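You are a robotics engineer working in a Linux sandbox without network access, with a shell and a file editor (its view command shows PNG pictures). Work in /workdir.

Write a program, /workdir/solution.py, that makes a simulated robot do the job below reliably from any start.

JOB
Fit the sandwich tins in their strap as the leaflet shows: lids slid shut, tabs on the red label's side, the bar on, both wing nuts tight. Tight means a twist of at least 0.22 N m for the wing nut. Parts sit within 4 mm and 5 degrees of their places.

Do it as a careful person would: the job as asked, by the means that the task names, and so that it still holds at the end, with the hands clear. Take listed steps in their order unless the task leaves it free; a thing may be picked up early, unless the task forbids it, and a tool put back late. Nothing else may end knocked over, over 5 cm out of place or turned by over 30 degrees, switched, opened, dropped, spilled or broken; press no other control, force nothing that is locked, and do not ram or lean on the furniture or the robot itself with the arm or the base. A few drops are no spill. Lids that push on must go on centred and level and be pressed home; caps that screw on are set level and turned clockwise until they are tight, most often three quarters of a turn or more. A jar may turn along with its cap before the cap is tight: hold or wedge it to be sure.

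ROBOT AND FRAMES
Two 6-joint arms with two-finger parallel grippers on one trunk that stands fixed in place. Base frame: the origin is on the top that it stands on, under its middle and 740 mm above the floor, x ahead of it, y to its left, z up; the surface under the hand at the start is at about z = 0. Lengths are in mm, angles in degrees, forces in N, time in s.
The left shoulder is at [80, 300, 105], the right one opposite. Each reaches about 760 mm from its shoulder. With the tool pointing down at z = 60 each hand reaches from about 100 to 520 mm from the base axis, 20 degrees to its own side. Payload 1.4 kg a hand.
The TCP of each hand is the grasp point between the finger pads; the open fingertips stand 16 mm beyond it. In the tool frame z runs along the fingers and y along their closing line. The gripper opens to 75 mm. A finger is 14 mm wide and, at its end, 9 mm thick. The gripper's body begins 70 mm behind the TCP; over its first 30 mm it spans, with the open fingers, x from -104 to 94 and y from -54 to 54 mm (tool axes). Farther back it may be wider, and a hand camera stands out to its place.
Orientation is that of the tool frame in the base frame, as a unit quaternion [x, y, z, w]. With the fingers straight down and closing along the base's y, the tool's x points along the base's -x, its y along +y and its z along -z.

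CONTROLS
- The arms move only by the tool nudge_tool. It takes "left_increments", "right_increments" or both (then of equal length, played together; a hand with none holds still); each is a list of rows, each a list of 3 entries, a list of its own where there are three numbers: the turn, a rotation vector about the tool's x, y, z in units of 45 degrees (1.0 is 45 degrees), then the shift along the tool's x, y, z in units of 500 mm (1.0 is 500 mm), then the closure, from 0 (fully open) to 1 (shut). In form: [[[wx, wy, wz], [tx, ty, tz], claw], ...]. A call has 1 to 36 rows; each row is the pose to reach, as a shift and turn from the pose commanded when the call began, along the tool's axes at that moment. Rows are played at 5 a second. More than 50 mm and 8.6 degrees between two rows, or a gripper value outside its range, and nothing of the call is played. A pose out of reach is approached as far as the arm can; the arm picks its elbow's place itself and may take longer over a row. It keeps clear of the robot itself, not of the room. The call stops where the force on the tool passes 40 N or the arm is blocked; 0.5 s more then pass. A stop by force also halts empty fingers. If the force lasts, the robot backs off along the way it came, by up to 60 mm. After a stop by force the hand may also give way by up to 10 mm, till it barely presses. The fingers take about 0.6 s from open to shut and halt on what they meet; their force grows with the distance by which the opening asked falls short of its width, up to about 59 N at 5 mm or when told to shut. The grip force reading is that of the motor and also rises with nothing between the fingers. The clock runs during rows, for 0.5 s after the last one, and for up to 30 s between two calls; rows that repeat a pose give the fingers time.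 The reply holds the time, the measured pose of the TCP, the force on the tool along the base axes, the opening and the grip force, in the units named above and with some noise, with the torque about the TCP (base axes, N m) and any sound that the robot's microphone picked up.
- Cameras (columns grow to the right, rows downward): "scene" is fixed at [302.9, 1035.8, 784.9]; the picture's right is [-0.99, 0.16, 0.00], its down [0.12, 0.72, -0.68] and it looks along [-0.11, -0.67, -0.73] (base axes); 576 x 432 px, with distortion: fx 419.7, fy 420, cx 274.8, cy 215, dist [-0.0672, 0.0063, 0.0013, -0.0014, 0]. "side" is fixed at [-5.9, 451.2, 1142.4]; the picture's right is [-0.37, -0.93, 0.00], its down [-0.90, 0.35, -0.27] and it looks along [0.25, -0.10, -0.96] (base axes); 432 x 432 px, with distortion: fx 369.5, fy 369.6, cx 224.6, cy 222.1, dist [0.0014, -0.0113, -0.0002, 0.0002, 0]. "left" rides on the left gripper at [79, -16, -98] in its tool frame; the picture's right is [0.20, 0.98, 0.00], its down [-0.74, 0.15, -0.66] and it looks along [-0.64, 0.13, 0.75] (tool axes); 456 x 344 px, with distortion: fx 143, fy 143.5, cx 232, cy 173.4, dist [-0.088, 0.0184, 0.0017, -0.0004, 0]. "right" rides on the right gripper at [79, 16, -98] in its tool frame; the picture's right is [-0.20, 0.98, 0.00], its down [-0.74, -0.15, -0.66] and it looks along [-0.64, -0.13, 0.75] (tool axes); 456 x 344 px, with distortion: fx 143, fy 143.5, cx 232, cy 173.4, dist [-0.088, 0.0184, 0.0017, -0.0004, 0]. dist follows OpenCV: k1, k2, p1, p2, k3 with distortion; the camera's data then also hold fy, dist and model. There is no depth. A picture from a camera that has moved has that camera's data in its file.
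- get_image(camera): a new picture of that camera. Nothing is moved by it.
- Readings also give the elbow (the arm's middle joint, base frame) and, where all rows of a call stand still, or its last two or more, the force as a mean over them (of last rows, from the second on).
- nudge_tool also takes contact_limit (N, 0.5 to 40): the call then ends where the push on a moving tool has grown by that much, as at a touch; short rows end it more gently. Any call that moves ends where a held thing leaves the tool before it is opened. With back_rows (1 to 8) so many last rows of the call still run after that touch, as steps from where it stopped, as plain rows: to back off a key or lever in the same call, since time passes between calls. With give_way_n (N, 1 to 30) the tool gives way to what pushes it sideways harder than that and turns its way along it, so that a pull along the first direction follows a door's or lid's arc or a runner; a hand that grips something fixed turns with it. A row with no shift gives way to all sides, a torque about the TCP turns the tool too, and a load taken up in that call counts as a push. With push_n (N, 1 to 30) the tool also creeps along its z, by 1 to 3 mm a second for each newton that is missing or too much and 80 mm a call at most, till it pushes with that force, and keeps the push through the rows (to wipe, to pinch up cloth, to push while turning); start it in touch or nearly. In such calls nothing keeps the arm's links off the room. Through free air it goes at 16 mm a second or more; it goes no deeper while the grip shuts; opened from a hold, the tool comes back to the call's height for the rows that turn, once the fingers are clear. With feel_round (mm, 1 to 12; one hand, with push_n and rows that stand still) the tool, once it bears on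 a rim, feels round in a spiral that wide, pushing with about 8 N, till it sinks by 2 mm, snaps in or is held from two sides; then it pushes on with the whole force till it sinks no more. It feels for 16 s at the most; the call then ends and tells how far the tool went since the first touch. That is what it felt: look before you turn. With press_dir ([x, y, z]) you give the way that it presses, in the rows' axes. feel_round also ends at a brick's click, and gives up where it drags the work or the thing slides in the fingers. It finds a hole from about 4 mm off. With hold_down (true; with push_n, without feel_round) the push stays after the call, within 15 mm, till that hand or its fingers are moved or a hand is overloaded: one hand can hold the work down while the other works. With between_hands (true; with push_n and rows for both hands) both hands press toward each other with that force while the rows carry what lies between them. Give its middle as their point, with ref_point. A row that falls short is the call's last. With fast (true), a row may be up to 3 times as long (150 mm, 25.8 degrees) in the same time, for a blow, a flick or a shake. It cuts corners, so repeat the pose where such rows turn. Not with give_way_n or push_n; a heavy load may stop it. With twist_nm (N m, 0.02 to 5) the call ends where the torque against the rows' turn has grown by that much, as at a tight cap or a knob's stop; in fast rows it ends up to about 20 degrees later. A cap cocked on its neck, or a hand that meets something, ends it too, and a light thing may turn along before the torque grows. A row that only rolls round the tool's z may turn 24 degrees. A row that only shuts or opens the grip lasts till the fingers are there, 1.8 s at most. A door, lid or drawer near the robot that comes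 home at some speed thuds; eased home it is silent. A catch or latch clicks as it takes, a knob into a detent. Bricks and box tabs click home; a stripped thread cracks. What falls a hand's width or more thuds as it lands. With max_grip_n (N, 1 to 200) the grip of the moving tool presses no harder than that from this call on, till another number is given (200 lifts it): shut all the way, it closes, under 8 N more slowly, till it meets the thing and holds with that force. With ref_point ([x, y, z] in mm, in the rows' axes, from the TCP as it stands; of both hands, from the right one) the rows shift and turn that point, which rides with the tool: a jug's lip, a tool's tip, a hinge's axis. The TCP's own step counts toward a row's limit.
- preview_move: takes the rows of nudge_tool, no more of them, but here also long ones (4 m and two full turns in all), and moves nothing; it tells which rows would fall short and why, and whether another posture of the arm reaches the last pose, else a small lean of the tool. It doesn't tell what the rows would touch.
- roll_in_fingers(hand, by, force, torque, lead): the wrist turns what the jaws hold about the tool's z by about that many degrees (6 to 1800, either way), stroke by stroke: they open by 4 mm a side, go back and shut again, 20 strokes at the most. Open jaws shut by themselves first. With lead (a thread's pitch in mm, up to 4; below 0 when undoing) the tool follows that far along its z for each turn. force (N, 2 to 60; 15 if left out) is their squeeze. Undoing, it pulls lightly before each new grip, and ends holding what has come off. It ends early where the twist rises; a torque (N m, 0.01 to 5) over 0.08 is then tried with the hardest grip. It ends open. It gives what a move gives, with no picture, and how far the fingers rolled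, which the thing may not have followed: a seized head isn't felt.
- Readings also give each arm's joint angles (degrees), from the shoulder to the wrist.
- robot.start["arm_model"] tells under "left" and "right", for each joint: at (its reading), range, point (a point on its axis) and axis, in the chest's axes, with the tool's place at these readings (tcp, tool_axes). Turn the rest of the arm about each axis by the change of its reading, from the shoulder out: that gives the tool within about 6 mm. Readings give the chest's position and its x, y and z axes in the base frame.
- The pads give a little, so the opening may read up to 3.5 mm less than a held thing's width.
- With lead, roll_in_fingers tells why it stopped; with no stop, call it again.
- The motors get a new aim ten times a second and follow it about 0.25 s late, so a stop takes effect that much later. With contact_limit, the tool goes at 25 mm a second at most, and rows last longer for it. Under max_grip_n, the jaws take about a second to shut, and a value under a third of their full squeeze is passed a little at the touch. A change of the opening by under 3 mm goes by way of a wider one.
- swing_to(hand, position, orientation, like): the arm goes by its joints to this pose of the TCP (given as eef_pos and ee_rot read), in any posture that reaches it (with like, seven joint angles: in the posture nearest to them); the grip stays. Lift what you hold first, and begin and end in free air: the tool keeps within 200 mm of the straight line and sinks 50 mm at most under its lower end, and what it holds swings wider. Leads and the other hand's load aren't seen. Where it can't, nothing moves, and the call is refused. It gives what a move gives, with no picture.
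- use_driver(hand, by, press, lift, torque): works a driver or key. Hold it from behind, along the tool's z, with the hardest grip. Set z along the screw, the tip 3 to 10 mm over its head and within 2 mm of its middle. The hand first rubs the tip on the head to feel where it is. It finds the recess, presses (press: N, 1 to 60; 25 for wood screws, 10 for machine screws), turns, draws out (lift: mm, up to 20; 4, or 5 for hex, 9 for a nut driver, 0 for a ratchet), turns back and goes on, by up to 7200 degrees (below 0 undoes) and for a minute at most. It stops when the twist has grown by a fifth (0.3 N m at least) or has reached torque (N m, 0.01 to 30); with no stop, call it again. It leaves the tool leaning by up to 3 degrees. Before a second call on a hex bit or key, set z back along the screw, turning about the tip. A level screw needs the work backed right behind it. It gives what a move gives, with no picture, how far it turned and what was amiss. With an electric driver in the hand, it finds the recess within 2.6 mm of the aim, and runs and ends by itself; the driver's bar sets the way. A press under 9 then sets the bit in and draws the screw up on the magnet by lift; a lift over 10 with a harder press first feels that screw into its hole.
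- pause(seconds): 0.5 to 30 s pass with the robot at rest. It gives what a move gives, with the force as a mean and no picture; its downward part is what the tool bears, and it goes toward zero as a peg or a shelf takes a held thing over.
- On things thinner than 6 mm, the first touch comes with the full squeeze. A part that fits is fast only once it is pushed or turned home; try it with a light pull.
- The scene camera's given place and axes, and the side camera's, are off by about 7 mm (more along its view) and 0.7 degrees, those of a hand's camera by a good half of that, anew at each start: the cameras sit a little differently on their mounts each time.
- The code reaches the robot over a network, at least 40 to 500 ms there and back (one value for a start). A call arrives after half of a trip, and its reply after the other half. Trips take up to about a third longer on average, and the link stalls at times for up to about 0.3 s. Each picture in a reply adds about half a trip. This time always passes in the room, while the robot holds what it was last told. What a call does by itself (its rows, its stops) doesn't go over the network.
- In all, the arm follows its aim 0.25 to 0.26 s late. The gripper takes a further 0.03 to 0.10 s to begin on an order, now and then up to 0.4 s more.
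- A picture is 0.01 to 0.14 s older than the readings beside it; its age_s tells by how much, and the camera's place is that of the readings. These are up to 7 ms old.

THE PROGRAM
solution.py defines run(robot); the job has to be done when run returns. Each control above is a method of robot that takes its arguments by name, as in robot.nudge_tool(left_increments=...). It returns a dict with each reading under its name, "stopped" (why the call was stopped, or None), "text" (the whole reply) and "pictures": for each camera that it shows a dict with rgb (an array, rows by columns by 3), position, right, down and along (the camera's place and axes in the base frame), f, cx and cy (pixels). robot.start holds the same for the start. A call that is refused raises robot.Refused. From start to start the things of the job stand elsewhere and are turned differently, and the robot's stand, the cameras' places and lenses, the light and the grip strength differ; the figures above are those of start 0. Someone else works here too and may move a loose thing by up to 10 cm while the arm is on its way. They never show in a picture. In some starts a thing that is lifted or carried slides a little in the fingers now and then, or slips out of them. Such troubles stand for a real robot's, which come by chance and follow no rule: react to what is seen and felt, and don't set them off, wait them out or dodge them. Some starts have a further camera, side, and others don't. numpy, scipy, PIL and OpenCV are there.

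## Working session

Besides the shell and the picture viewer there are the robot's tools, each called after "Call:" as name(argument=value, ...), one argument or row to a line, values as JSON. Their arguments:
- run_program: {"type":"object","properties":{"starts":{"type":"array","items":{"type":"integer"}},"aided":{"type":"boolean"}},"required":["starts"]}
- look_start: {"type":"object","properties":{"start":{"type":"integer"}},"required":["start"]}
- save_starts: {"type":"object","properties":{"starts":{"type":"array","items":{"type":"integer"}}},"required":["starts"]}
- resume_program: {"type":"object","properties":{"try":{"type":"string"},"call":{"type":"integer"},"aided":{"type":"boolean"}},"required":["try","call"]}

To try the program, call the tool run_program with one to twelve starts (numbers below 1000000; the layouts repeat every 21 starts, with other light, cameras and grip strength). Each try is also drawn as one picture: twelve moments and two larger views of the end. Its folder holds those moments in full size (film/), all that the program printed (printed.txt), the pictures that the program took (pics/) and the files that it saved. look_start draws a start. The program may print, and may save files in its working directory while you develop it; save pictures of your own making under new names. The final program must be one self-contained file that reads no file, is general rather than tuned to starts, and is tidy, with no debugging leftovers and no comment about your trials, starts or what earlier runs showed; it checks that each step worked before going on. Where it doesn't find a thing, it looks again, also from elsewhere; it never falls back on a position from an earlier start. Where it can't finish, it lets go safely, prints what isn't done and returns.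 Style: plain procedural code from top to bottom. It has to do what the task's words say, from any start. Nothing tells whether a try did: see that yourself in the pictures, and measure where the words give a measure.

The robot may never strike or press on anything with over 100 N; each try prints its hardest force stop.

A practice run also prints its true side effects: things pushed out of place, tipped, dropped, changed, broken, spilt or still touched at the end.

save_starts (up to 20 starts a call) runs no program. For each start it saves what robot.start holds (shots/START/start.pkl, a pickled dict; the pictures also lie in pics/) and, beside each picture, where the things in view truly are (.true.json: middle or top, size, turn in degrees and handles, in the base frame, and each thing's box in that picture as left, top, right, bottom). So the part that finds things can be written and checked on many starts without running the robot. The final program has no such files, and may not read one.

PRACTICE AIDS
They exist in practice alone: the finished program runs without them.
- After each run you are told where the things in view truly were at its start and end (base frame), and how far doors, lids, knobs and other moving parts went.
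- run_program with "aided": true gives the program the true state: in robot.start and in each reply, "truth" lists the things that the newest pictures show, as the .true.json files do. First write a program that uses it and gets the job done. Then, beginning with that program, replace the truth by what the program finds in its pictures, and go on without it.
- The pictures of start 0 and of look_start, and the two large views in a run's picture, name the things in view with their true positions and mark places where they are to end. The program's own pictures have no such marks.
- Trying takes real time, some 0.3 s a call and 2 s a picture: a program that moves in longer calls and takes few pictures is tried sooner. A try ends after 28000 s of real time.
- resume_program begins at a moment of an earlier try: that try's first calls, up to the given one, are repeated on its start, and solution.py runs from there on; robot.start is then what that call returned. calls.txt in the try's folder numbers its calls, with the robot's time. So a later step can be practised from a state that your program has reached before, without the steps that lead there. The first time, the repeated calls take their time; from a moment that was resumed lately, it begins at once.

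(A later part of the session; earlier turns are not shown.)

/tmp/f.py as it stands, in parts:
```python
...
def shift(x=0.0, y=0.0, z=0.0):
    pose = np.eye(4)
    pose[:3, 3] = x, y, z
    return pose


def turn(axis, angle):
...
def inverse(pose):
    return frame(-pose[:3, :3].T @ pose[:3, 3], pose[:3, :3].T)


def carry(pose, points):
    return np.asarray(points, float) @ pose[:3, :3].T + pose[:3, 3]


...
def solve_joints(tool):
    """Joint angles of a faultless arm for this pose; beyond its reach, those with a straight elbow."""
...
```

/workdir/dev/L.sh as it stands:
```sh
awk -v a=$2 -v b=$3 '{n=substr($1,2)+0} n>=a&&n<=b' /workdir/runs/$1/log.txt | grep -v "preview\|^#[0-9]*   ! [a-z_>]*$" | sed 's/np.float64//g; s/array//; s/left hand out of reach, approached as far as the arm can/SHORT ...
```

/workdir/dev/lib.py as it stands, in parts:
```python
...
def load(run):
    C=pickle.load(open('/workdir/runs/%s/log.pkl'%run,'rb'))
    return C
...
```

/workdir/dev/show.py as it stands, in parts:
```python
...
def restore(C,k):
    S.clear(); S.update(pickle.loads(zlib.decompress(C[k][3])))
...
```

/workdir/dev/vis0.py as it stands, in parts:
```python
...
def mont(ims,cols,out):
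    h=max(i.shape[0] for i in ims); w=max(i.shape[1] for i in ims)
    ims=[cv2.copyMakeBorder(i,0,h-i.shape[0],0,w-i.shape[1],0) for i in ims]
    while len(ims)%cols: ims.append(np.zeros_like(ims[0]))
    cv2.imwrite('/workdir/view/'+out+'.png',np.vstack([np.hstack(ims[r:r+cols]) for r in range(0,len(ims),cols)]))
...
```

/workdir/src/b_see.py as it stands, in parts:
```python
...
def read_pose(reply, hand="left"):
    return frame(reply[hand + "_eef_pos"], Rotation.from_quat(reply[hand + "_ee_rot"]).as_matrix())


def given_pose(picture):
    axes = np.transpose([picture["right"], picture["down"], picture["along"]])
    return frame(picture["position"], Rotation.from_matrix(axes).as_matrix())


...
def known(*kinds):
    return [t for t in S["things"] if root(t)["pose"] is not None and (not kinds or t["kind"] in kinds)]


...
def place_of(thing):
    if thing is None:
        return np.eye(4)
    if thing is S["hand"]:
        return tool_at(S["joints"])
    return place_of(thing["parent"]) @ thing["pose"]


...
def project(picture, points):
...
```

View /workdir/runs/047_start159/film.png

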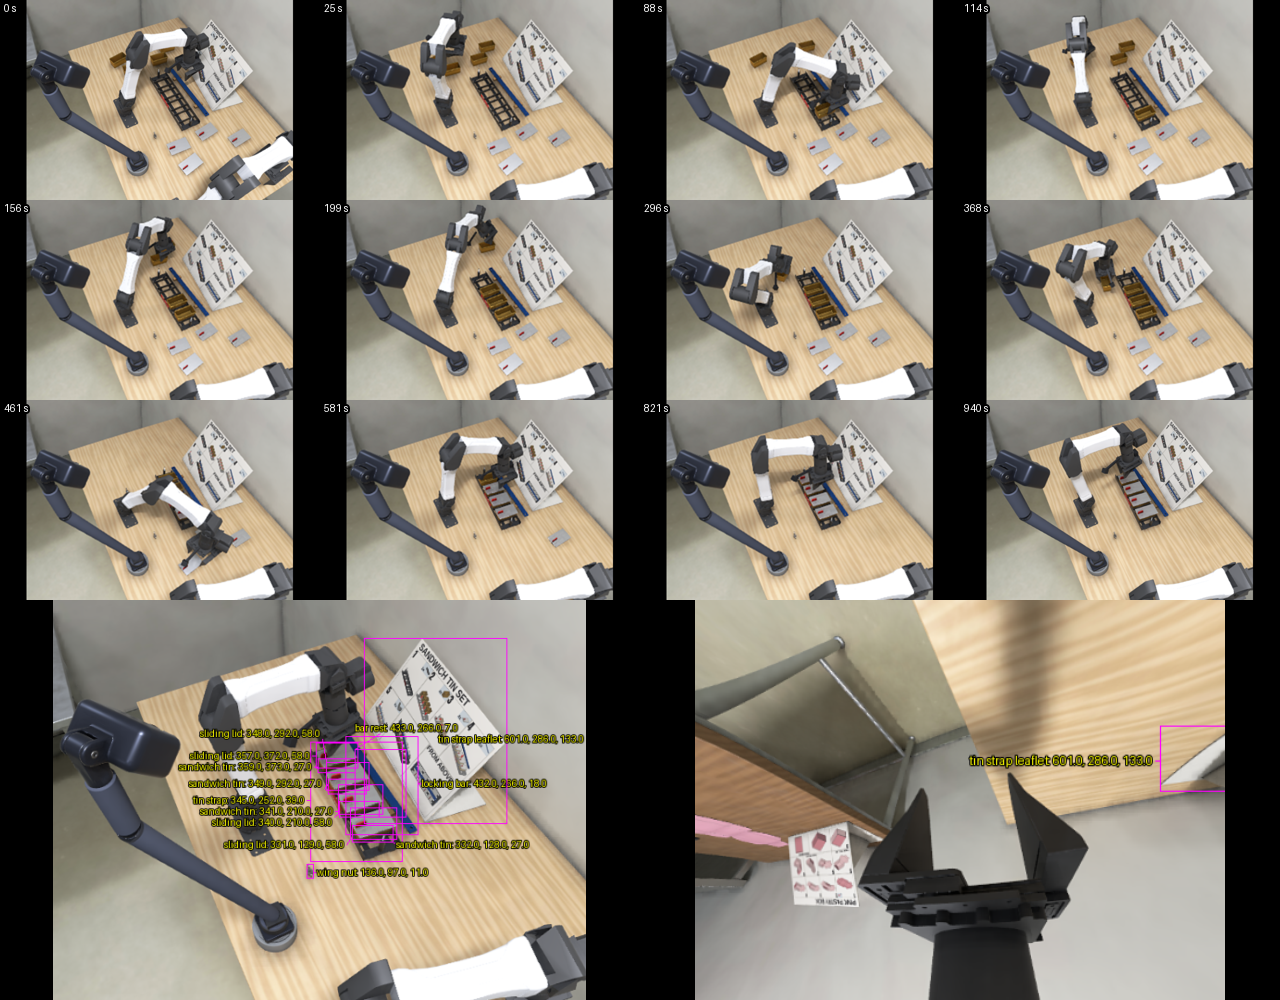

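```bash
cd /workdir; cat dev/L.sh; cut -c1-170 runs/047_start159/log.txt | grep -v preview | sed 's/np.float64//g' | head -120
```

```text
awk -v a=$2 -v b=$3 '{n=substr($1,2)+0} n>=a&&n<=b' /workdir/runs/$1/log.txt | grep -v "preview\|^#[0-9]*   ! [a-z_>]*$" | sed 's/np.float64//g; s/array//; s/left hand out of reach, approached as far as the arm can/SHORT/; s/; the commanded.*//' | cut -c1-${4:-150}
#26 plan tin 317 [(12, 56, 0, False)]
#36 grip tin [-0.3 -0.2  0.2  0.2  0.2  0. ] 0.74 [0.0, 1.0, 1.4]
#39 held 55.2 [ 0.1 -0.2  0.2  0.  -0.7 -0. ] 0.72
#39 carry tin 24 10 [18, 16, 16, 16, 16, 16, 16, 16, 16, 33, 33, 33, 36]
#47 lower tin [ 0.2 -1.2  0.1 -0.2 -0.4 -0.3] 0.83 [-0.4, 0.5, 3.8]
#50 left tin [  -0.3 -124.1    1.9    0.    -0.1   -0.2] 0.86
#50 plan tin 392 [(0, 56, 0, False)]
#60 grip tin [-0.3  0.3 -0.3  0.1  0.1  0.1] 0.83 [0.7, -0.6, 0.3]
#63 held 55.3 [ 0.4 -0.1 -0.   0.  -0.2 -0.1] 0.75
#63 carry tin 26 10 [18, 16, 16, 16, 16, 16, 16, 16, 16, 16, 33, 33, 33, 36]
#71   ! lower>press stopped in row
#72 lower tin [-0.2 -0.7  0.  -0.   0.3 -0.1] 0.83 [1.2, 0.7, 1.8]
#75 left tin [ -0.6 -41.8   2.1   0.   -0.1  -0. ] 0.86
#75 plan tin 454 [(10, 56, 10, False)]
#85 grip tin [ 0.6 -0.9 -0.4  0.1 -0.1 -0.1] 0.8 [0.1, 0.1, 0.3]
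#88 held 55.3 [ 0.3 -0.1 -0.2  0.  -0.4 -0.2] 0.8
#88 carry tin 23 10 [16, 16, 16, 16, 16, 16, 16, 33, 33, 33, 33, 36]
#96   ! lower>press stopped in row
#97 lower tin [ 0.3 -0.   0.2  0.2 -0.   0. ] 0.85 [1.1, -0.6, 1.8]
#100 left tin [-0.3 40.8  2.2  0.1 -0.   0.3] 0.85
#100 plan tin 583 [(54, 56, 40, False)]
#106 REFIND tin (array([-6.5, -6.4,  0. ,  0. ,  0. ,  0.1]), (0.7))
#108 REFIND tin None
#108 grip tin [-1.5 -2.3 -6.5  0.4  0.6 -0.4] 0.16 [3.8, 3.0, -0.8]
#110 REFIND tin None
#110 REFIND tin None
#111   ! pictures_from>travel left hand out of reach, approached as far as the arm can: row 20 (row 20: joint 4 at its end (1 is at the shoulder); short by 16.0 mm and 2.
#113   ! look_around>pictures_from left hand out of reach, approached as far as the arm can: row 3 (row 3: joint 4 at its end (1 is at the shoulder); short by 10.0 mm and
#115   ! look_around>pictures_from left hand out of reach, approached as far as the arm can: row 1 (row 1: joint 4 at its end (1 is at the shoulder); short by 8.0 mm and 
#116 FALLEN tin [(0.9), (0.9), (0.85), (0.85), (0.85)] [531.7 635.2   0.    0.    0.  176. ]
#116 plan tin 579 [(62, 56, 55, False)]
#132 grip tin [ 3.4 -1.8  2.   0.2  0.2 -0.1] 0.82 [-0.2, 0.0, -0.8]
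#134 plan tin 578 [(62, 56, 50, False)]
#148 grip tin [ 0.   0.5  0.  -0.3  0.1 -0. ] 0.8 [2.2, 3.3, 0.8]
#151 held 55.6 [ 0.6 -0.2 -0.1 -0.3 -0.5 -0.4] 0.85
#151 carry tin 24 10 [17, 16, 16, 16, 16, 16, 16, 16, 16, 33, 33, 33, 36]
#152   ! bring>carry_low left hand out of reach, approached as far as the arm can: row 30 (row 30: the arm would meet the robot's body; short by 11.0 mm and 0.0 degrees)
#154 REFIND strap None
#154 REFIND bar None
#155 REFIND strap None
#155 NO LOW PATH 33.29
#157 REFIND strap None
#162 REFIND strap None
#163   ! pictures_from>travel left hand out of reach, approached as far as the arm can: row 15 (row 15: joint 4 at its end (1 is at the shoulder); short by 9.0 mm and 2.0
#165   ! look_around>pictures_from left hand out of reach, approached as far as the arm can: row 4 (row 4: joint 4 at its end (1 is at the shoulder); short by 10.0 mm and
#167   ! look_around>pictures_from left hand out of reach, approached as far as the arm can: row 1 (row 1: joint 4 at its end (1 is at the shoulder); short by 4.0 mm and 
#168 AGAIN tin
#168 plan tin 304 [(12, 56, 0, False)]
#178 grip tin [ 0.7 -1.1  0.5 -0.1 -0.  -0.4] 0.84 [0.5, -0.3, 0.8]
#181 held 55.4 [ 0.5 -0.1 -0.2  0.  -0.2 -0. ] 0.8
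#181 carry tin 10 10 [17, 16, 33, 33, 46, 36]
#191 SLIP? tin 0.76 0.82 [-0.4  0.2  1.3 -0.1  1.2 -0. ]
#193   ! lower>press stopped in row
#194 SLIP? tin 0.26 0.85 [  0.9  -0.   -0.1  -0.1 -15.7   0.1]
#194 lower tin [-5.7  0.9 10.6  0.1 14.1  0.3] 0.85 [-1.9, -1.2, -0.8]
#195 AGAIN tin
#195 carry tin 8 11 [35, 36, 35, 35, 16]
#199   ! set_down>press stopped in row
#202 plan tin 249 [(12, 56, 0, False)]
#212 grip tin [ 0.2 -0.1  0.7 -0.1  0.2 -0.1] 0.83 [0.0, -0.3, -0.2]
#215 held 55.0 [ 0.6 -0.1 -0.5  0.  -0.4  0. ] 0.83
#215 carry tin 8 10 [18, 33, 59, 59, 36]
#228 lower tin [-0.4 -0.   0.4  0.2  0.1  0. ] 0.84 [-0.5, 0.0, 3.8]
#231 left tin [ -0.6 123.1   2.1   0.   -0.1  -0.1] 0.86
#231 plan lid 353 [(14, 61, 0, False)]
#241 grip lid [ 0.7 -0.6 -0.6  0.1 -0.  -0. ] 0.82 [0.2, -0.6, -0.1]
#244 held 60.4 [ 0.1 -0.  -0.5 -0.   0.1  0.2] 0.81
#244 carry lid 10 10 [23, 30, 30, 31, 60, 61]
#252 lid [-92.5   0.3  -0.7  -0.1  -0.5  -0.1] 0.81 0.83 [0.7, -1.1, 7.1]
#254 lid [-75.4  -0.2   0.7  -0.2   1.2   0.1] 0.82 0.85 [-3.0, 1.4, 4.7]
#256 lid [-48.5  -0.5   0.3   0.    0.5  -0. ] 0.83 0.86 [-3.0, 0.0, 0.3]
#258 lid [-11.4   0.8   0.2  -0.1   0.5   0.3] 0.82 0.86 [-1.8, 0.1, 0.8]
#260 lid [ 1.3  0.8  0.7 -0.1  1.2  0.2] 0.83 None [-2.8, 0.6, 1.5]
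#263 left lid [ 0.7  0.9 43.3 -0.  -0.1  0.1] 0.84
#263 plan lid 446 [(0, 61, 0, False)]
#272   ! grasp>ease stopped in row
#273 grip lid [-1.2  1.1 -0.2  0.1  0.1 -0.1] 0.83 [1.1, -0.5, 1.2]
#276 held 60.4 [-0.1 -0.1 -0.   0.   0.5 -0. ] 0.81
#276 carry lid 22 10 [19, 16, 16, 30, 30, 25, 18, 18, 16, 32, 60, 61]
#277   ! bring>carry_low left hand out of reach, approached as far as the arm can: row 29 (row 29: the arm would meet the robot's body; short by 6.0 mm and 0.0 degrees)
#279 carry lid 9 10 [57, 30, 16, 32, 61]
#289 lid [-92.2   0.4  -0.6   0.   -0.3   0.1] 0.83 0.85 [0.6, -0.1, 7.4]
#291 lid [-74.6  -0.4   0.9   0.    1.3  -0.3] 0.84 0.86 [-1.9, -0.6, 4.5]
#293 lid [-49.7   0.4   1.   -0.1   1.2  -0.1] 0.84 0.86 [-2.2, -0.9, 1.9]
#295 lid [-10.8  -0.5   0.3  -0.1   0.7   0. ] 0.82 0.86 [-2.4, 0.2, -0.4]
#297 lid [ 1.2  0.2  0.8  0.1  1.3 -0.1] 0.84 None [-2.8, -0.5, 0.4]
#300 left lid [ 0.7  0.1 43.5 -0.  -0.  -0.2] 0.85
#300 plan lid 464 [(10, 61, 10, False)]
#309   ! grasp>ease stopped in row
#310 grip lid [-0.1  0.6  0.4 -0.2  0.2  0. ] 0.79 [0.8, -1.0, 1.2]
#313 held 60.3 [ 0.4  0.   0.1 -0.1  0.2 -0. ] 0.84
#313 carry lid 26 10 [21, 16, 16, 16, 16, 24, 30, 30, 30, 16, 16, 17, 60, 61]
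#314   ! bring>carry_low left hand out of reach, approached as far as the arm can: row 34 (row 34: the arm would meet the robot's body; short by 5.0 mm and 0.0 degrees)
#316 NO LOW PATH 34.66
#329 lid [-92.7   0.1  -0.7  -0.1  -0.4  -0.2] 0.84 0.86 [-0.4, 0.3, 6.4]
#330   ! slide>press stopped in row
#331 lid [-79.5   0.   -0.5  -0.1  -0.4   0.2] 0.84 0.85 [1.8, 0.1, 1.8]
#333 lid [-48.8  -0.2  -0.1  -0.2   0.1   0.1] 0.84 0.85 [-1.0, 0.4, -0.2]
#335 lid [-10.7   0.   -0.1  -0.2   0.1  -0.1] 0.84 0.73 [-1.8, -0.1, 0.3]
#337 lid [ 0.8 -0.   0.2 -0.2  0.6 -0.2] 0.84 None [-2.5, 0.2, 1.5]
#340 left lid [ 0.6  0.2 43.5 -0.1 -0.  -0.2] 0.84
#340 plan lid 627 [(122, 3.8, 80, True)]
#342   ! grasp>travel left hand out of reach, approached as far as the arm can: row 6 (row 6: joint 4 at its end (1 is at the shoulder); short by 20.0 mm and 1.0 degrees)
#344 replan lid 0.1 0.0
#344 plan lid 627 [(122, 3.8, 80, True)]
#359 grip lid [-1.   0.  -0.7  0.  -0.  -0.1] 0.7 [-0.5, 0.9, -0.2]
#362 held 2.8 [ 0.9 -0.1  0.2  0.1  0.1  0.3] 0.76
#362 carry lid 14 45 [16, 16, 16, 16, 16, 16, 16, 16]
#366   ! set_down>press stopped in row
#369 plan lid 401 [(2, 61, 0, False)]
#379 grip lid [-0.2  0.2  0.  -0.1  0.2 -0. ] 0.83 [-0.1, 0.7, 0.7]
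#382 held 60.3 [-0.3 -0.   0.   0.   0.5  0.2] 0.81
#382 carry lid 27 10 [17, 16, 16, 31, 31, 31, 31, 16, 31, 31, 18, 18, 32, 61]
#383   ! bring>carry_low left hand out of reach, approached as far as the arm can: row 30 (row 30: the arm would meet the robot's body; short by 18.0 mm and 1.0 degrees)
#385 carry lid 10 9 [51, 32, 19, 19, 61, 61]
#386   ! bring>carry_low stopped in row 8 (left hand): the force on the tool passed its limit at 84 N (the readings are from after the stop); the commanded pose is now th
#388 carry lid 7 9 [67, 17, 34, 61]
#389   ! bring>carry_low stopped in row 6 (left hand): the force on the tool passed its limit at 63 N (the readings are from after the stop); the commanded pose is now th
#391 carry lid 7 8 [81, 16, 16, 16]
#395   ! set_down>press stopped in row
```

```bash
cd /workdir; ls dev | tr '\n' ' '; cat dev/calls.py; cat dev/t44.py; cat dev/show.py; cat > dev/t52.py <<'E'
import sys,pickle,zlib,glob,numpy as np
np.set_printoptions(precision=1,suppress=True,linewidth=200)
for r in sorted(glob.glob('/workdir/runs/'+sys.argv[1])):
    C=pickle.load(open(r+'/log.pkl','rb'))
    for k in map(int,sys.argv[2:]):
        if k<len(C) and C[k][3]:
            S=pickle.loads(zlib.decompress(C[k][3])); a=S['arm']
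            print(r[-8:],k,a[:6],a[12:17],round(a[17],3),None if S['strap']['pose'] is None else S['strap']['pose'][:3,3], S['camera']['pose'][:3,3])
E
python dev/t52.py "047_*" 30 300; python dev/t52.py 047_start159 60 100 120 150 170 200 380 500
```

```text
L.sh N.sh bar.txt build.py cal.py calls.py cover.py crop.py e1.py e2.py e3.py e4.py e5.py e6.py e7.py ed.py final.py kin.py lay.py lib.py lid.txt m1.py m10.py m11.py m2.py m3.py m4.py m5.py m6.py m7.py m8.py m9.py meas.py models0.py mont.py nut.txt nutshow.py o1.txt o1_old.txt o2.txt o2_old.txt o3.txt poses.pkl raw.py resp.pkl sd.pkl show.py strap.txt sum.sh t1.py t10.py t11.py t12.py t13.py t14.py t15.py t16.py t17.py t18.py t19.py t2.py t20.py t21.py t22.py t23.py t24.py t25.py t26.py t27.py t28.py t29.py t3.py t30.py t31.py t32.py t33.py t34.py t35.py t36.py t37.py t38.py t39.py t4.py t40.py t41.py t42.py t43.py t44.py t45.py t46.py t47.py t48.py t49.py t5.py t50.py t51.py t6.py t7.py t8.py t9.py tin.txt vis0.py wrap.py x1.py x2.py x3.py x4.py x5.py xlib.py y1.py y10.py y11.py y12.py y13.py y14.py y15.py y16.py y2.py y3.py y4.py y5.py y6.py y7.py y8.py y9.py from show import *
run=sys.argv[1]; C=load(run); lo,hi=int(sys.argv[2]),int(sys.argv[3])
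for k in range(lo,min(hi+1,len(C)-1)):
    n,kw,r,st,wh=C[k]; wh='>'.join(wh.split('>')[-3:])
    if n=='get_image':
        restore(C,k+1); print(k,'PIC',wh,' '.join('%s%d'%(t['kind'][0],t['fit']*100) for t in known() if t['fit'] is not None))
    else:
        print(k,wh,len(kw.get('left_increments',[])),{a:b for a,b in kw.items() if 'incre' not in a} or '',r['left_eef_pos'],'F',r['left_wrist_force'],'Tz',r['left_wrist_torque'][2],'w',r['left_grip_width'],(r['stopped'] or '')[:60])
from show import *
run=sys.argv[1]; C=load(run)
for k in map(int,sys.argv[2:]):
    restore(C,k); named=[(t['kind'],i,(place_of(t),l)) for t in known(*BOXES) if not is_held(t) for i,l in enumerate(BOXES[t['kind']])]
    held=[t for t in known() if is_held(t)]
    o=last if C[k][4]==C[k-1][4] and len(C[k-1][1].get('left_increments',[]))==36 else links(S['aim'])[3]; rows=C[k][1]['left_increments']
    st=inverse(place_of(S['strap']))
    for i,r in enumerate(rows):
        last=o@twist(np.r_[np.array(r[1])*500,np.array(r[0])*45]); j=solve_joints(last); T=tool_at(j); wr=links(solve_joints(T))[2]
        sets=[('F',finger_points(S['width']),T,0),('H',HAND_BALLS[:,:3],T,HAND_BALLS[:,3]),('W',WRIST_BALLS[:,:3],wr,WRIST_BALLS[:,3])]+[('L',carry(t['pose'],body_points(t['kind'])),T,0) for t in held]
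        out=[]
        for n,pts,P,rad in sets:
            ds=[(distances(carry(P,pts),[b])-rad,kind,ii) for kind,ii,b in named]; d,kind,ii=min(ds,key=lambda e:e[0].min())
            if d.min()<25: out.append('%s%s-%s%d=%.0f'%(n,pts[d.argmin()].round().astype(int),kind,ii,d.min()))
        print(k,i,(st@T)[:3,3].round(),j.round(),*out)
from lib import *
import zlib
def restore(C,k):
    S.clear(); S.update(pickle.loads(zlib.decompress(C[k][3])))
def shot(C,run,k,sc=1,over=True,crop=None):
    while C[k][0]!="get_image": k-=1
    restore(C,k); p=picture_at(C,run,k); restore(C,k+1)
    fit=' '.join('%s%d'%(t['kind'][0],t['fit']*100) for t in known() if t['fit'] and (is_held(t) or t['fit']<.6))
    return draw(p,None if over else [],sc,'%d %s %s'%(k,C[k][4].split('>')[-2:][0],fit),crop)
if __name__=='__main__':
    run=sys.argv[1]; C=load(run); sc=int(sys.argv[2][0]); over='n' not in sys.argv[2]
    ks=[]
    for a in sys.argv[3:]:
        if '-' in a: lo,hi=map(int,a.split('-')); ks+=[k for k in range(lo,min(hi+1,len(C))) if C[k][0]=='get_image']
        else: ks.append(int(a))
    mont([shot(C,run,k,sc,over) for k in ks],min(len(ks),{1:3,2:2}.get(sc,1)))
start154 30 [-0.   0.8  0.2  2.   0.7  3.6] [-0.3  0.  -1.3  0.2 -0. ] -0.002 [297.7 269.4   0. ] [ 74.1 -14.1 -94.1]
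start154 300 [-0.   0.5  0.3  2.   0.6  3.6] [-0.9 -0.1 -1.2  0.6  0.2] 0.005 [296.6 269.2   0. ] [ 74.2 -14.3 -94.3]
start155 30 [ 0.   0.4  0.1 -0.1  1.4  1.1] [ 1.1  0.2 -0.8  0.  -0. ] -0.001 [334.9 280.6  -0. ] [  81.9  -20.7 -102.7]
start155 300 [ 0.   0.1  0.6 -0.5  1.4  1. ] [ 1.4  0.1 -0.8  0.4  0.1] 0.003 [335.9 279.8  -0. ] [  81.8  -21.  -102.9]
start156 30 [ 0.   0.9  0.8  4.5 -1.3  0.6] [-1.5  0.3 -1.4  0.1 -0. ] -0.001 [308.8 283.3  -0. ] [ 78.7 -17.3 -96. ]
start156 300 [ 0.   0.8  0.4  4.9 -1.3  0.5] [-4.1  0.2 -1.4  0.2 -0.1] -0.004 [308.3 284.2  -0. ] [ 78.9 -17.5 -96.1]
start157 30 [-0.   0.6  0.  -0.8  2.9 -1.2] [ 2.1  0.1 -0.9  0.1 -0. ] -0.001 [301.6 288.5   0. ] [ 81.1 -16.2 -96.6]
start157 300 [-0.   0.5  0.3 -1.   2.8 -1.4] [ 2.3  0.  -0.8  0.3  0.1] 0.001 [301.4 288.    0. ] [ 81.  -16.4 -96.8]
start158 30 [-0.   0.8  0.   1.  -3.1  2. ] [ 0.5  0.3 -1.1 -0.  -0. ] -0.0 [409.7 199.4   0. ] [ 82.9 -21.8 -99.1]
start158 300 [ 0.   0.6 -0.1  1.1 -3.   2.1] [-1.   0.4 -1.   0.5 -0.3] 0.001 [409.5 201.4  -0. ] [ 83.5 -21.6 -99.5]
start159 30 [ 0.   0.4 -2.2 -7.5  2.5 -0.2] [-1.   0.2  0.3 -0.1 -0. ] -0.002 [369.6 260.8  -0. ] [ 80.4 -17.2 -93.3]
start159 300 [ 0.  -0.1 -1.  -8.2  2.6 -0.3] [ 0.9  0.1  0.3  0.  -0.2] -0.005 [385.9 258.3  -0. ] [ 80.4 -17.4 -93.3]
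start160 30 [-0.   0.3 -0.   0.9 -1.6 -1.4] [-0.8  0.1 -0.8 -0.  -0. ] -0.003 [396.6 197.3   0. ] [  83.5  -18.3 -101.3]
start160 300 [ 0.   0.1  0.5  0.5 -1.6 -1.7] [ 0.2  0.2 -0.8  0.4 -0.4] 0.001 [395.3 198.5  -0. ] [  83.6  -18.8 -101.5]
start161 30 [ 0.   0.7 -0.5 -0.2 -1.4 -0.8] [-0.4  0.3 -1.   0.1 -0. ] 0.0 [312.9 253.2  -0. ] [ 75.4 -17.3 -94.2]
start161 300 [ 0.   0.4 -0.2 -0.4 -1.4 -0.9] [-0.5  0.2 -1.   0.5  0.1] 0.004 [312.8 253.5  -0. ] [ 75.4 -17.5 -94.2]
start162 30 [ 0.   1.  -0.7  0.5  0.1 -1.6] [-3.6 -0.  -1.6  0.2 -0. ] -0.002 [433.3 190.3   0. ] [ 81.3 -15.  -96.9]
start162 300 [ 0.   0.8  0.6 -0.6  0.2 -1.7] [ 0.2 -0.1 -1.5  0.4 -0.2] 0.001 [432.9 191.2   0. ] [ 81.6 -15.1 -97.2]
start163 30 [ 0.   0.5 -0.3  1.   0.3 -1.3] [-0.   0.3 -0.8  0.  -0. ] -0.002 [312.5 262.8  -0. ] [ 78.  -14.6 -99.6]
start163 300 [ 0.   0.3 -0.4  1.1  0.3 -1.3] [-1.6  0.2 -0.7  0.5  0.1] 0.002 [311.9 262.4  -0. ] [ 78.  -14.8 -99.8]
start164 30 [-0.   0.3  0.1  0.5 -0.7 -1.3] [ 0.2  0.1 -0.8  0.1 -0. ] -0.002 [304.2 270.3   0. ] [ 79.9 -13.8 -94.6]
start164 300 [-0.   0.1  0.2  0.5 -0.7 -1.4] [-0.4  0.1 -0.7  0.3  0.1] 0.0 [303.5 270.6   0. ] [ 80.1 -14.  -94.7]
start165 30 [-0.   0.6  0.7  0.9  1.  -1.3] [ 1.6 -0.1 -1.3  0.  -0. ] -0.001 [320.1 289.8  -0. ] [ 76.5 -13.4 -93.8]
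start165 300 [-0.   0.5  0.7  0.9  1.  -1.3] [ 0.3 -0.1 -1.3  0.4  0. ] 0.001 [319.6 289.8  -0. ] [ 76.6 -13.7 -94. ]
start159 60 [ 0.   0.1 -1.2 -8.3  2.6 -0.2] [ 1.4  0.2  0.2 -0.  -0. ] -0.003 [368.9 260.9  -0. ] [ 80.3 -17.2 -93.2]
start159 100 [ 0.   0.  -1.3 -8.1  2.6 -0.2] [ 0.3  0.2  0.2 -0.1 -0.1] -0.01 [368.9 260.4  -0. ] [ 80.4 -17.3 -93.2]
start159 120 [ 0.   0.  -1.5 -7.9  2.6 -0.2] [-0.5  0.2  0.2 -0.2 -0. ] -0.009 [369.  260.6  -0. ] [ 80.4 -17.2 -93.2]
start159 150 [ 0.   0.1 -1.7 -7.7  2.7 -0.2] [-1.5  0.1  0.2 -0.2 -0.1] -0.011 [369.  260.7  -0. ] [ 80.4 -17.2 -93.1]
start159 170 [ 0.   0.1 -1.8 -7.6  2.7 -0.3] [-1.5  0.1  0.2 -0.2 -0.2] -0.006 [384.9 258.3  -0. ] [ 80.4 -17.4 -93.1]
start159 200 [ 0.   0.  -1.5 -7.9  2.6 -0.3] [-0.3  0.1  0.2  0.  -0.1] -0.002 [385.4 261.1  -0. ] [ 80.4 -17.4 -93.2]
start159 380 [ 0.  -0.1 -1.1 -8.1  2.5 -0.2] [ 0.4  0.1  0.2 -0.  -0.4] -0.006 [386. 258.  -0.] [ 80.4 -17.4 -93.3]
start159 500 [ 0.  -0.2 -1.  -8.2  2.6 -0.2] [ 0.5  0.1  0.2 -0.  -0.5] -0.006 [385.7 258.6  -0. ] [ 80.4 -17.5 -93.3]
```

```bash
cd /workdir/dev; cat lib.py; cat > t53.py <<'E'
from show import *
for run in sys.argv[1:]:
    C=load(run); d=[]
    for k in range(0,len(C)-1,7):
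        r=C[k][2]
        if 'left_joint angles' not in r: continue
        q=np.array(r['left_joint angles']); j=solve_joints(read_pose(r))
        d.append(np.r_[q[[0,1,3,4,5,6]]-j])
    d=np.array(d); print(run,np.median(d,0).round(2),d.std(0).round(2), C[0][2]['left_joint angles'],C[0][2]['left_eef_pos'],C[0][2]['chest position'])
E
python t53.py 047_start159 047_start156 047_start163; python calls.py 047_start159 382 392 | cut -c1-220; python t44.py 047_start159 386 389
```

```text
import sys,pickle,time,glob,os,json
for f in sorted(glob.glob('/workdir/src/[a-z]_*.py')): exec(compile(open(f).read(),f,'exec'))
np.set_printoptions(precision=2,suppress=True,linewidth=200)
def load(run):
    C=pickle.load(open('/workdir/runs/%s/log.pkl'%run,'rb'))
    return C
def rgb(C,run,i,cam='left'):
    fs=sorted(glob.glob('/workdir/runs/%s/pics/*_%s.png'%(run,cam)),key=lambda f:int(os.path.basename(f).split('_')[0]))
    idx=[k for k,c in enumerate(C) if c[0]=='get_image' and c[1]['camera']==cam]
    return cv2.imread(fs[len(fs)-len(idx)+idx.index(i)])[...,::-1].copy()
class Fake:
    def __init__(s,C,run): s.C=C; s.run=run; s.start=C[0][2]; s.i=0
    def get_image(s,camera):
        r=s.C[s.i][2]; return dict(r,pictures={camera:dict(r['pictures'][camera],rgb=rgb(s.C,s.run,s.i,camera))})
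def picture_at(C,run,i):
    S['robot']=Fake(C,run); S['robot'].i=i
    S['width']=[c[2]['left_grip_width'] for c in C[:i] if 'left_grip_width' in c[2]][-1]
    S['reply']=[c[2] for c in C[:i] if 'left_eef_pos' in c[2]][-1]; S.setdefault('mounts',[])
    return take_picture()
def mont(ims,cols,out='a'):
    h=max(i.shape[0] for i in ims); w=max(i.shape[1] for i in ims)
    ims=[cv2.copyMakeBorder(i,0,h-i.shape[0],0,w-i.shape[1],0) for i in ims]
    while len(ims)%cols: ims.append(np.zeros_like(ims[0]))
    cv2.imwrite('/workdir/view/'+out+'.png',np.vstack([np.hstack(ims[r:r+cols]) for r in range(0,len(ims),cols)]))
def draw(pic,things=None,sc=2,name=None,crop=None):
    im=cv2.resize(np.ascontiguousarray(pic['rgb'][...,::-1]),None,fx=sc,fy=sc,interpolation=cv2.INTER_CUBIC)
    things=known(*SHAPES) if things is None else things
    if things:
        S['joints']=pic['joints']; E=expected_edges(pic,things)
        if len(E['owner']):
            pl,cr=search_edges(pic,E,3); ok=(cr*np.exp(-.5*(pl/.7)**2)).sum(1)>.1
            for u,o in zip(E['pixels'],ok): cv2.circle(im,tuple(int(x*16) for x in (u+.5)*sc-.5),5*sc,(0,255,0) if o else (0,0,255),-1,cv2.LINE_AA,4)
    if crop: im=im[crop[1]*sc:crop[3]*sc,crop[0]*sc:crop[2]*sc]
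    im=np.ascontiguousarray(im[::-1,::-1])
    if name is not None: cv2.putText(im,str(name),(4,16),0,.5,(255,0,255),1)
    return im
def say(*a,**k): pass
047_start159 [-0.    0.    0.02 -0.03  0.    0.  ] [0.04 0.06 0.08 0.07 0.05 0.06] [0.2, 24.9, 0.0, 71.6, 83.7, 90.2, 0.5] [396.4, 299.0, 136.0] [0.1, -0.1, 105.0]
047_start156 [-0.01  0.02 -0.02 -0.   -0.   -0.01] [0.05 0.06 0.07 0.06 0.07 0.06] [0.2, 24.6, 0.0, 78.2, 76.8, 89.6, 0.4] [399.8, 297.3, 109.0] [-0.1, -0.0, 105.0]
047_start163 [ 0.   -0.01  0.02 -0.02  0.01  0.  ] [0.05 0.05 0.07 0.07 0.05 0.06] [0.3, 24.8, 0.0, 72.8, 82.2, 89.7, 0.5] [398.6, 297.4, 131.4] [0.1, -0.0, 105.0]
382 PIC pick>see_held>look s77 l81 l82 l82 l79
383 start_lid>bring>carry_low 36  [203.2, 284.8, 45.5] F [17.1, -6.8, 15.0] Tz 0.68 w 60.3 
384 start_lid>bring>carry_low 7  [239.8, 285.2, 70.6] F [-0.7, 1.0, -0.4] Tz -0.01 w 60.3 
385 PIC bring>see_held>look s74 t80 l84 l81 l78 l82 b81 n60
386 start_lid>bring>carry_low 18  [213.1, 303.4, 54.9] F [4.5, 1.4, 5.0] Tz -0.1 w 60.3 stopped in row 8 (left hand): the force on the tool passed i
387 bring>carry_low>move 4  [214.9, 304.1, 92.0] F [0.4, -0.6, -0.7] Tz 0.01 w 60.3 
388 PIC bring>see_held>look s76 t81 l83 l81 l81 l82 n61 n75
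389 start_lid>bring>carry_low 16  [209.2, 313.2, 64.3] F [3.0, -0.3, 3.1] Tz 0.07 w 60.3 stopped in row 6 (left hand): the force on the tool passed i
390 bring>carry_low>move 4  [213.0, 313.2, 105.0] F [-1.6, 0.1, -0.4] Tz 0.01 w 60.3 
391 PIC bring>see_held>look s78 t85 l83 l82 l82 l83 n61 n75
392 put_aside>set_down>carry_low 18  [253.3, 407.7, 39.2] F [-0.2, -0.7, 0.2] Tz -0.02 w 60.3 
386 0 [-108.   22.   70.] [  3.   0. 118.  72.  88.  -2.] F[-53  30 -12]-lid1=17 L[-35 -12  12]-lid0=21
386 1 [-118.   25.   70.] [  2.  -2. 120.  72.  88.  -3.] F[-53  30 -12]-lid1=24
386 2 [-128.   28.   70.] [  2.  -4. 122.  72.  88.  -4.]
386 3 [-133.   33.   60.] [  0.  -4. 125.  69.  88.  -5.]
386 4 [-138.   38.   50.] [ -1.  -5. 128.  67.  88.  -6.] F[-81 -57 -32]-lid1=25
386 5 [-142.   45.   43.] [ -3.  -5. 130.  65.  88.  -8.] F[-81 -57 -32]-lid0=22
386 6 [-147.   53.   37.] [ -5.  -5. 132.  64.  88. -10.] F[-81 -39 -32]-lid0=19 H[-92 -21 -74]-lid1=24
386 7 [-148.   71.   37.] [ -9.  -4. 131.  64.  88. -15.] F[-98 -30 -46]-lid1=10 H[-92 -21 -74]-lid1=24
386 8 [-149.   90.   37.] [-14.  -4. 130.  63.  88. -19.] F[-98 -49 -46]-lid1=10 H[-92 -42 -74]-lid1=24 L[67 29 13]-nut1=23
386 9 [-138.  105.   37.] [-16.  -0. 127.  63.  88. -21.] F[-98 -58 -46]-lid1=10
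386 10 [-131.  108.   45.] [-16.   1. 123.  65.  88. -21.] F[-81 -57 -32]-lid1=10
386 11 [-124.  112.   53.] [-16.   2. 120.  68.  88. -22.] F[-81 -57 -32]-lid1=17
386 12 [-116.  113.   62.] [-16.   4. 117.  70.  88. -21.] F[-53 -50 -12]-lid0=21
386 13 [-108.  115.   70.] [-16.   5. 113.  72.  88. -21.] L[-35 -19  12]-tin0=24
386 14 [-101.  116.   79.] [-15.   6. 110.  74.  88. -20.] F[-33 -42   6]-lid0=24 L[-35 -19  12]-tin0=22
386 15 [-90. 119.  80.] [-15.   8. 107.  75.  88. -20.] F[-33 -42   6]-lid0=20 L[-35 -19  12]-tin2=17
386 16 [-78. 122.  80.] [-15.  11. 104.  75.  89. -20.] F[-33 -42   6]-lid0=21 L[-25 -26  18]-tin0=12
386 17 [-78. 122.  80.] [-15.  11. 104.  75.  89. -20.] F[-33 -42   6]-lid0=21 L[-25 -26  18]-tin0=12
389 0 [-135.   41.   87.] [ -3.  -7. 121.  75.  88.  -5.]
389 1 [-138.   46.   74.] [ -4.  -7. 124.  72.  88.  -7.]
389 2 [-141.   51.   60.] [ -5.  -7. 127.  69.  88.  -8.]
389 3 [-144.   55.   47.] [ -6.  -6. 130.  66.  88.  -9.] F[-81 -30 -32]-lid1=20
389 4 [-148.   59.   34.] [ -7.  -6. 132.  63.  88. -11.] F[-98 -30 -46]-lid1=12 H[-92 -21 -74]-lid1=23
389 5 [-151.   78.   36.] [-12.  -5. 132.  63.  88. -15.] F[-98 -39 -46]-lid1=11 H[-92 -42 -74]-lid1=24
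389 6 [-145.   98.   36.] [-16.  -2. 129.  63.  88. -20.] F[-98 -58 -46]-lid1=10
389 7 [-136.  104.   44.] [-16.  -1. 125.  65.  88. -20.] F[-81 -57 -32]-lid1=10
389 8 [-129.  110.   53.] [-17.   1. 122.  67.  88. -21.] F[-81 -57 -32]-lid1=17
389 9 [-123.  112.   59.] [-17.   2. 119.  69.  88. -21.] F[-81 -57 -32]-lid1=23
389 10 [-117.  114.   66.] [-16.   3. 117.  71.  88. -21.]
389 11 [-112.  116.   72.] [-16.   4. 114.  72.  88. -21.]
389 12 [-106.  118.   79.] [-16.   5. 111.  74.  88. -21.]
389 13 [-92. 120.  80.] [-16.   8. 108.  74.  89. -20.] F[-33 -42   6]-lid0=21 L[-35 -27  12]-tin0=18
389 14 [-78. 122.  80.] [-15.  11. 104.  75.  89. -20.] F[-33 -42   6]-lid0=21 L[-25 -26  18]-tin0=12
389 15 [-78. 122.  80.] [-15.  11. 104.  75.  89. -20.] F[-33 -42   6]-lid0=21 L[-25 -26  18]-tin0=12
```

```bash
cd /workdir/dev; ls ../runs/047_start159; cat > t54.py <<'E'
from show import *
run=sys.argv[1]; C=load(run)
for k in map(int,sys.argv[2:]):
    restore(C,k); print(k,[(t['kind'],place_of(t)[:2,3].round().tolist()) for t in known()])
E
python t54.py 047_start159 30 379; python show.py 047_start159 1 385 388 391; sed -n 380,392p ../runs/047_start159/calls.txt | cut -c1-200; ls ../runs/047_start159/film
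```

```text
calls.txt
film
film.png
log.pkl
log.txt
pics
printed.txt
solution.py
30 [('strap', [370.0, 261.0]), ('leaflet', [549.0, 310.0]), ('tin', [434.0, 561.0]), ('tin', [203.0, 666.0]), ('tin', [533.0, 643.0]), ('tin', [246.0, 556.0]), ('lid', [550.0, -89.0]), ('lid', [266.0, -94.0]), ('lid', [424.0, 12.0]), ('lid', [260.0, 6.0]), ('bar', [469.0, 275.0]), ('nut', [181.0, 102.0]), ('nut', [159.0, 422.0])]
379 [('strap', [386.0, 258.0]), ('leaflet', [549.0, 310.0]), ('tin', [390.0, 298.0]), ('tin', [383.0, 217.0]), ('tin', [397.0, 381.0]), ('tin', [375.0, 135.0]), ('lid', [318.0, -6.0]), ('lid', [382.0, 217.0]), ('lid', [390.0, 298.0]), ('lid', [374.0, 136.0]), ('bar', [473.0, 273.0]), ('nut', [179.0, 102.0]), ('nut', [159.0, 423.0])]
380 625.0 s nudge_tool
381 625.1 s get_image
382 626.3 s nudge_tool
383 626.4 s get_image
384 628.4 s nudge_tool
385 629.5 s nudge_tool
386 629.7 s get_image
387 637.8 s nudge_tool
388 638.0 s get_image
389 639.7 s nudge_tool
390 641.5 s nudge_tool
391 643.2 s nudge_tool
392 644.5 s nudge_tool
00_0s.png
01_25s.png
02_88s.png
03_114s.png
04_156s.png
05_199s.png
06_296s.png
07_368s.png
08_461s.png
09_581s.png
10_821s.png
11_940s.png
```

```bash
cd /workdir/dev; ls ../runs/047_start159/pics | head; cat > t55.py <<'E'
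from show import *
ims=[]
for run in sys.argv[1:]:
    C=load(run); ps=C[0][2]['pictures']; print(run,list(ps))
    for cam in ('scene','side'):
        if cam not in ps: continue
        p=ps[cam]; f=sorted(glob.glob('/workdir/runs/%s/pics/000_%s.png'%(run,cam)))
        im=cv2.imread(f[0]); sc=2; im=cv2.resize(im,None,fx=sc,fy=sc,interpolation=cv2.INTER_CUBIC); V=inverse(given_pose(p))
        for y in (300,-300):
            pts=np.array([(24,y-100,3),(96,y-100,3),(96,y+100,3),(24,y+100,3)],float)
            cv2.polylines(im,[np.int32(project(p,carry(V,pts))*sc)],True,(0,0,255))
        c=np.int32(project(p,carry(V,[(60,300,60)]))[0]*sc)
        x0,y0=max(c[0]-200,0),max(c[1]-180,0); ims.append(im[y0:y0+360,x0:x0+400])
mont(ims,3)
E
python t55.py 047_start159 047_start156 047_start163
```

```text
000_left.json
000_left.png
000_right.json
000_right.png
000_scene.json
000_scene.png
000_side.json
000_side.png
005_left.json
005_left.png
047_start159 ['scene', 'right', 'left', 'side']
047_start156 ['scene', 'right', 'left', 'side']
047_start163 ['scene', 'right', 'left', 'side']
```

View /workdir/view/a.png

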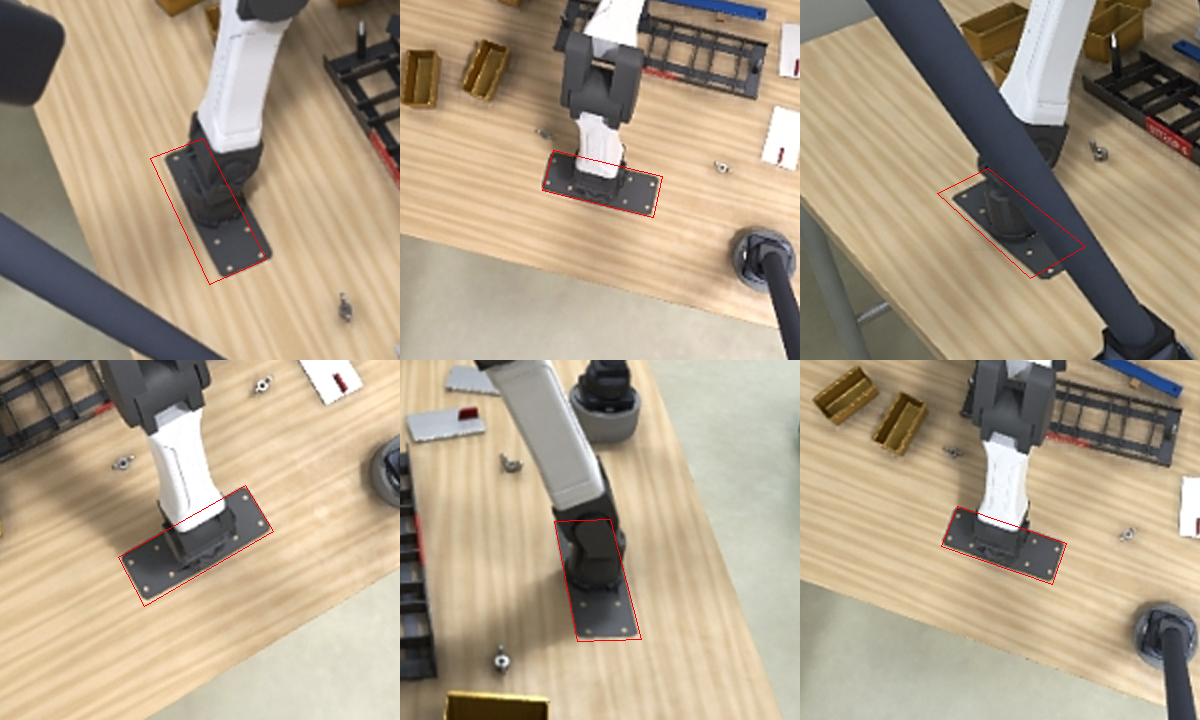

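```bash
cd /workdir/dev; cat > t55.py <<'E'
from show import *
ims=[]
for run,tr in (('047_start159',(326,253,-1)),('047_start156',(332,288,-2))):
    C=load(run); ps=C[0][2]['pictures']; restore(C,30)
    for cam in ('scene','side'):
        p=ps[cam]; f=sorted(glob.glob('/workdir/runs/%s/pics/000_%s.png'%(run,cam)))
        im=cv2.imread(f[0]); sc=2; im=cv2.resize(im,None,fx=sc,fy=sc,interpolation=cv2.INTER_CUBIC); V=inverse(given_pose(p))
        for y in (300,-300):
            pts=np.array([(24,y-100,3),(96,y-100,3),(96,y+100,3),(24,y+100,3)],float)
            cv2.polylines(im,[np.int32(project(p,carry(V,pts))*sc)],True,(0,0,255))
        R=np.array([(-53,-192,22),(53,-192,22),(53,192,22),(-53,192,22)],float)
        cv2.polylines(im,[np.int32(project(p,carry(V@shift(*tr[:2])@turn(Z,tr[2]),R))*sc)],True,(0,255,0))
        cv2.polylines(im,[np.int32(project(p,carry(V@place_of(S['strap']),R))*sc)],True,(255,0,255))
        c=np.int32(project(p,carry(V,[(200,250,30)]))[0]*sc)
        x0,y0=max(c[0]-300,0),max(c[1]-240,0); ims.append(im[y0:y0+480,x0:x0+600])
mont(ims,2)
E
python t55.py; python - <<'E'
import pickle
d=pickle.load(open('/workdir/runs/047_start159/log.pkl','rb'))
for k in (111,113,115,152,383): print(k,d[k][2]['left_joint angles'],d[k][2]['left_elbow'],d[k][2]['left_eef_pos'],d[k][2]['left_wrist_force'],[l for l in d[k][2]['text'].split('\n') if 'reach' in l])
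E
ls ../shots | head -30 | tr '\n' ' '
```

```text
111 [-18.1, 16.3, 0.0, 76.9, 87.6, 82.6, -5.5] [148.6, 327.5, 358.9] [345.9, 375.0, 165.7] [1.4, 1.8, 0.5] ['left hand out of reach, approached as far as the arm can: row 20 (row 20: joint 4 at its end (1 is at the shoulder); short by 16.0 mm and 2.0 degrees)']
113 [-33.4, 13.2, 0.0, 80.6, 87.6, 84.2, -3.0] [129.0, 343.2, 364.6] [301.2, 441.2, 167.1] [-0.6, -0.8, -1.1] ['left hand out of reach, approached as far as the arm can: row 3 (row 3: joint 4 at its end (1 is at the shoulder); short by 10.0 mm and 2.0 degrees)']
115 [-34.0, 12.0, 0.0, 82.2, 87.5, 84.8, -2.8] [120.6, 340.4, 361.7] [293.6, 441.7, 167.0] [0.8, 0.2, 1.2] ['left hand out of reach, approached as far as the arm can: row 1 (row 1: joint 4 at its end (1 is at the shoulder); short by 8.0 mm and 2.0 degrees)']
152 [-64.0, -23.6, 0.0, 146.7, 40.4, 44.3, -54.6] [20.9, 224.6, 346.7] [227.5, 429.1, 49.4] [0.6, 0.4, -0.1] ["left hand out of reach, approached as far as the arm can: row 30 (row 30: the arm would meet the robot's body; short by 11.0 mm and 0.0 degrees)"]
383 [0.6, -6.4, 0.0, 131.6, 64.0, 85.7, 1.4] [52.0, 302.2, 367.6] [203.2, 284.8, 45.5] [17.1, -6.8, 15.0] ["left hand out of reach, approached as far as the arm can: row 30 (row 30: the arm would meet the robot's body; short by 18.0 mm and 1.0 degrees)"]
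0 1 10 11 12 13 14 15 16 17 18 19 2 20 3 4 5 6 7 8 9 
```

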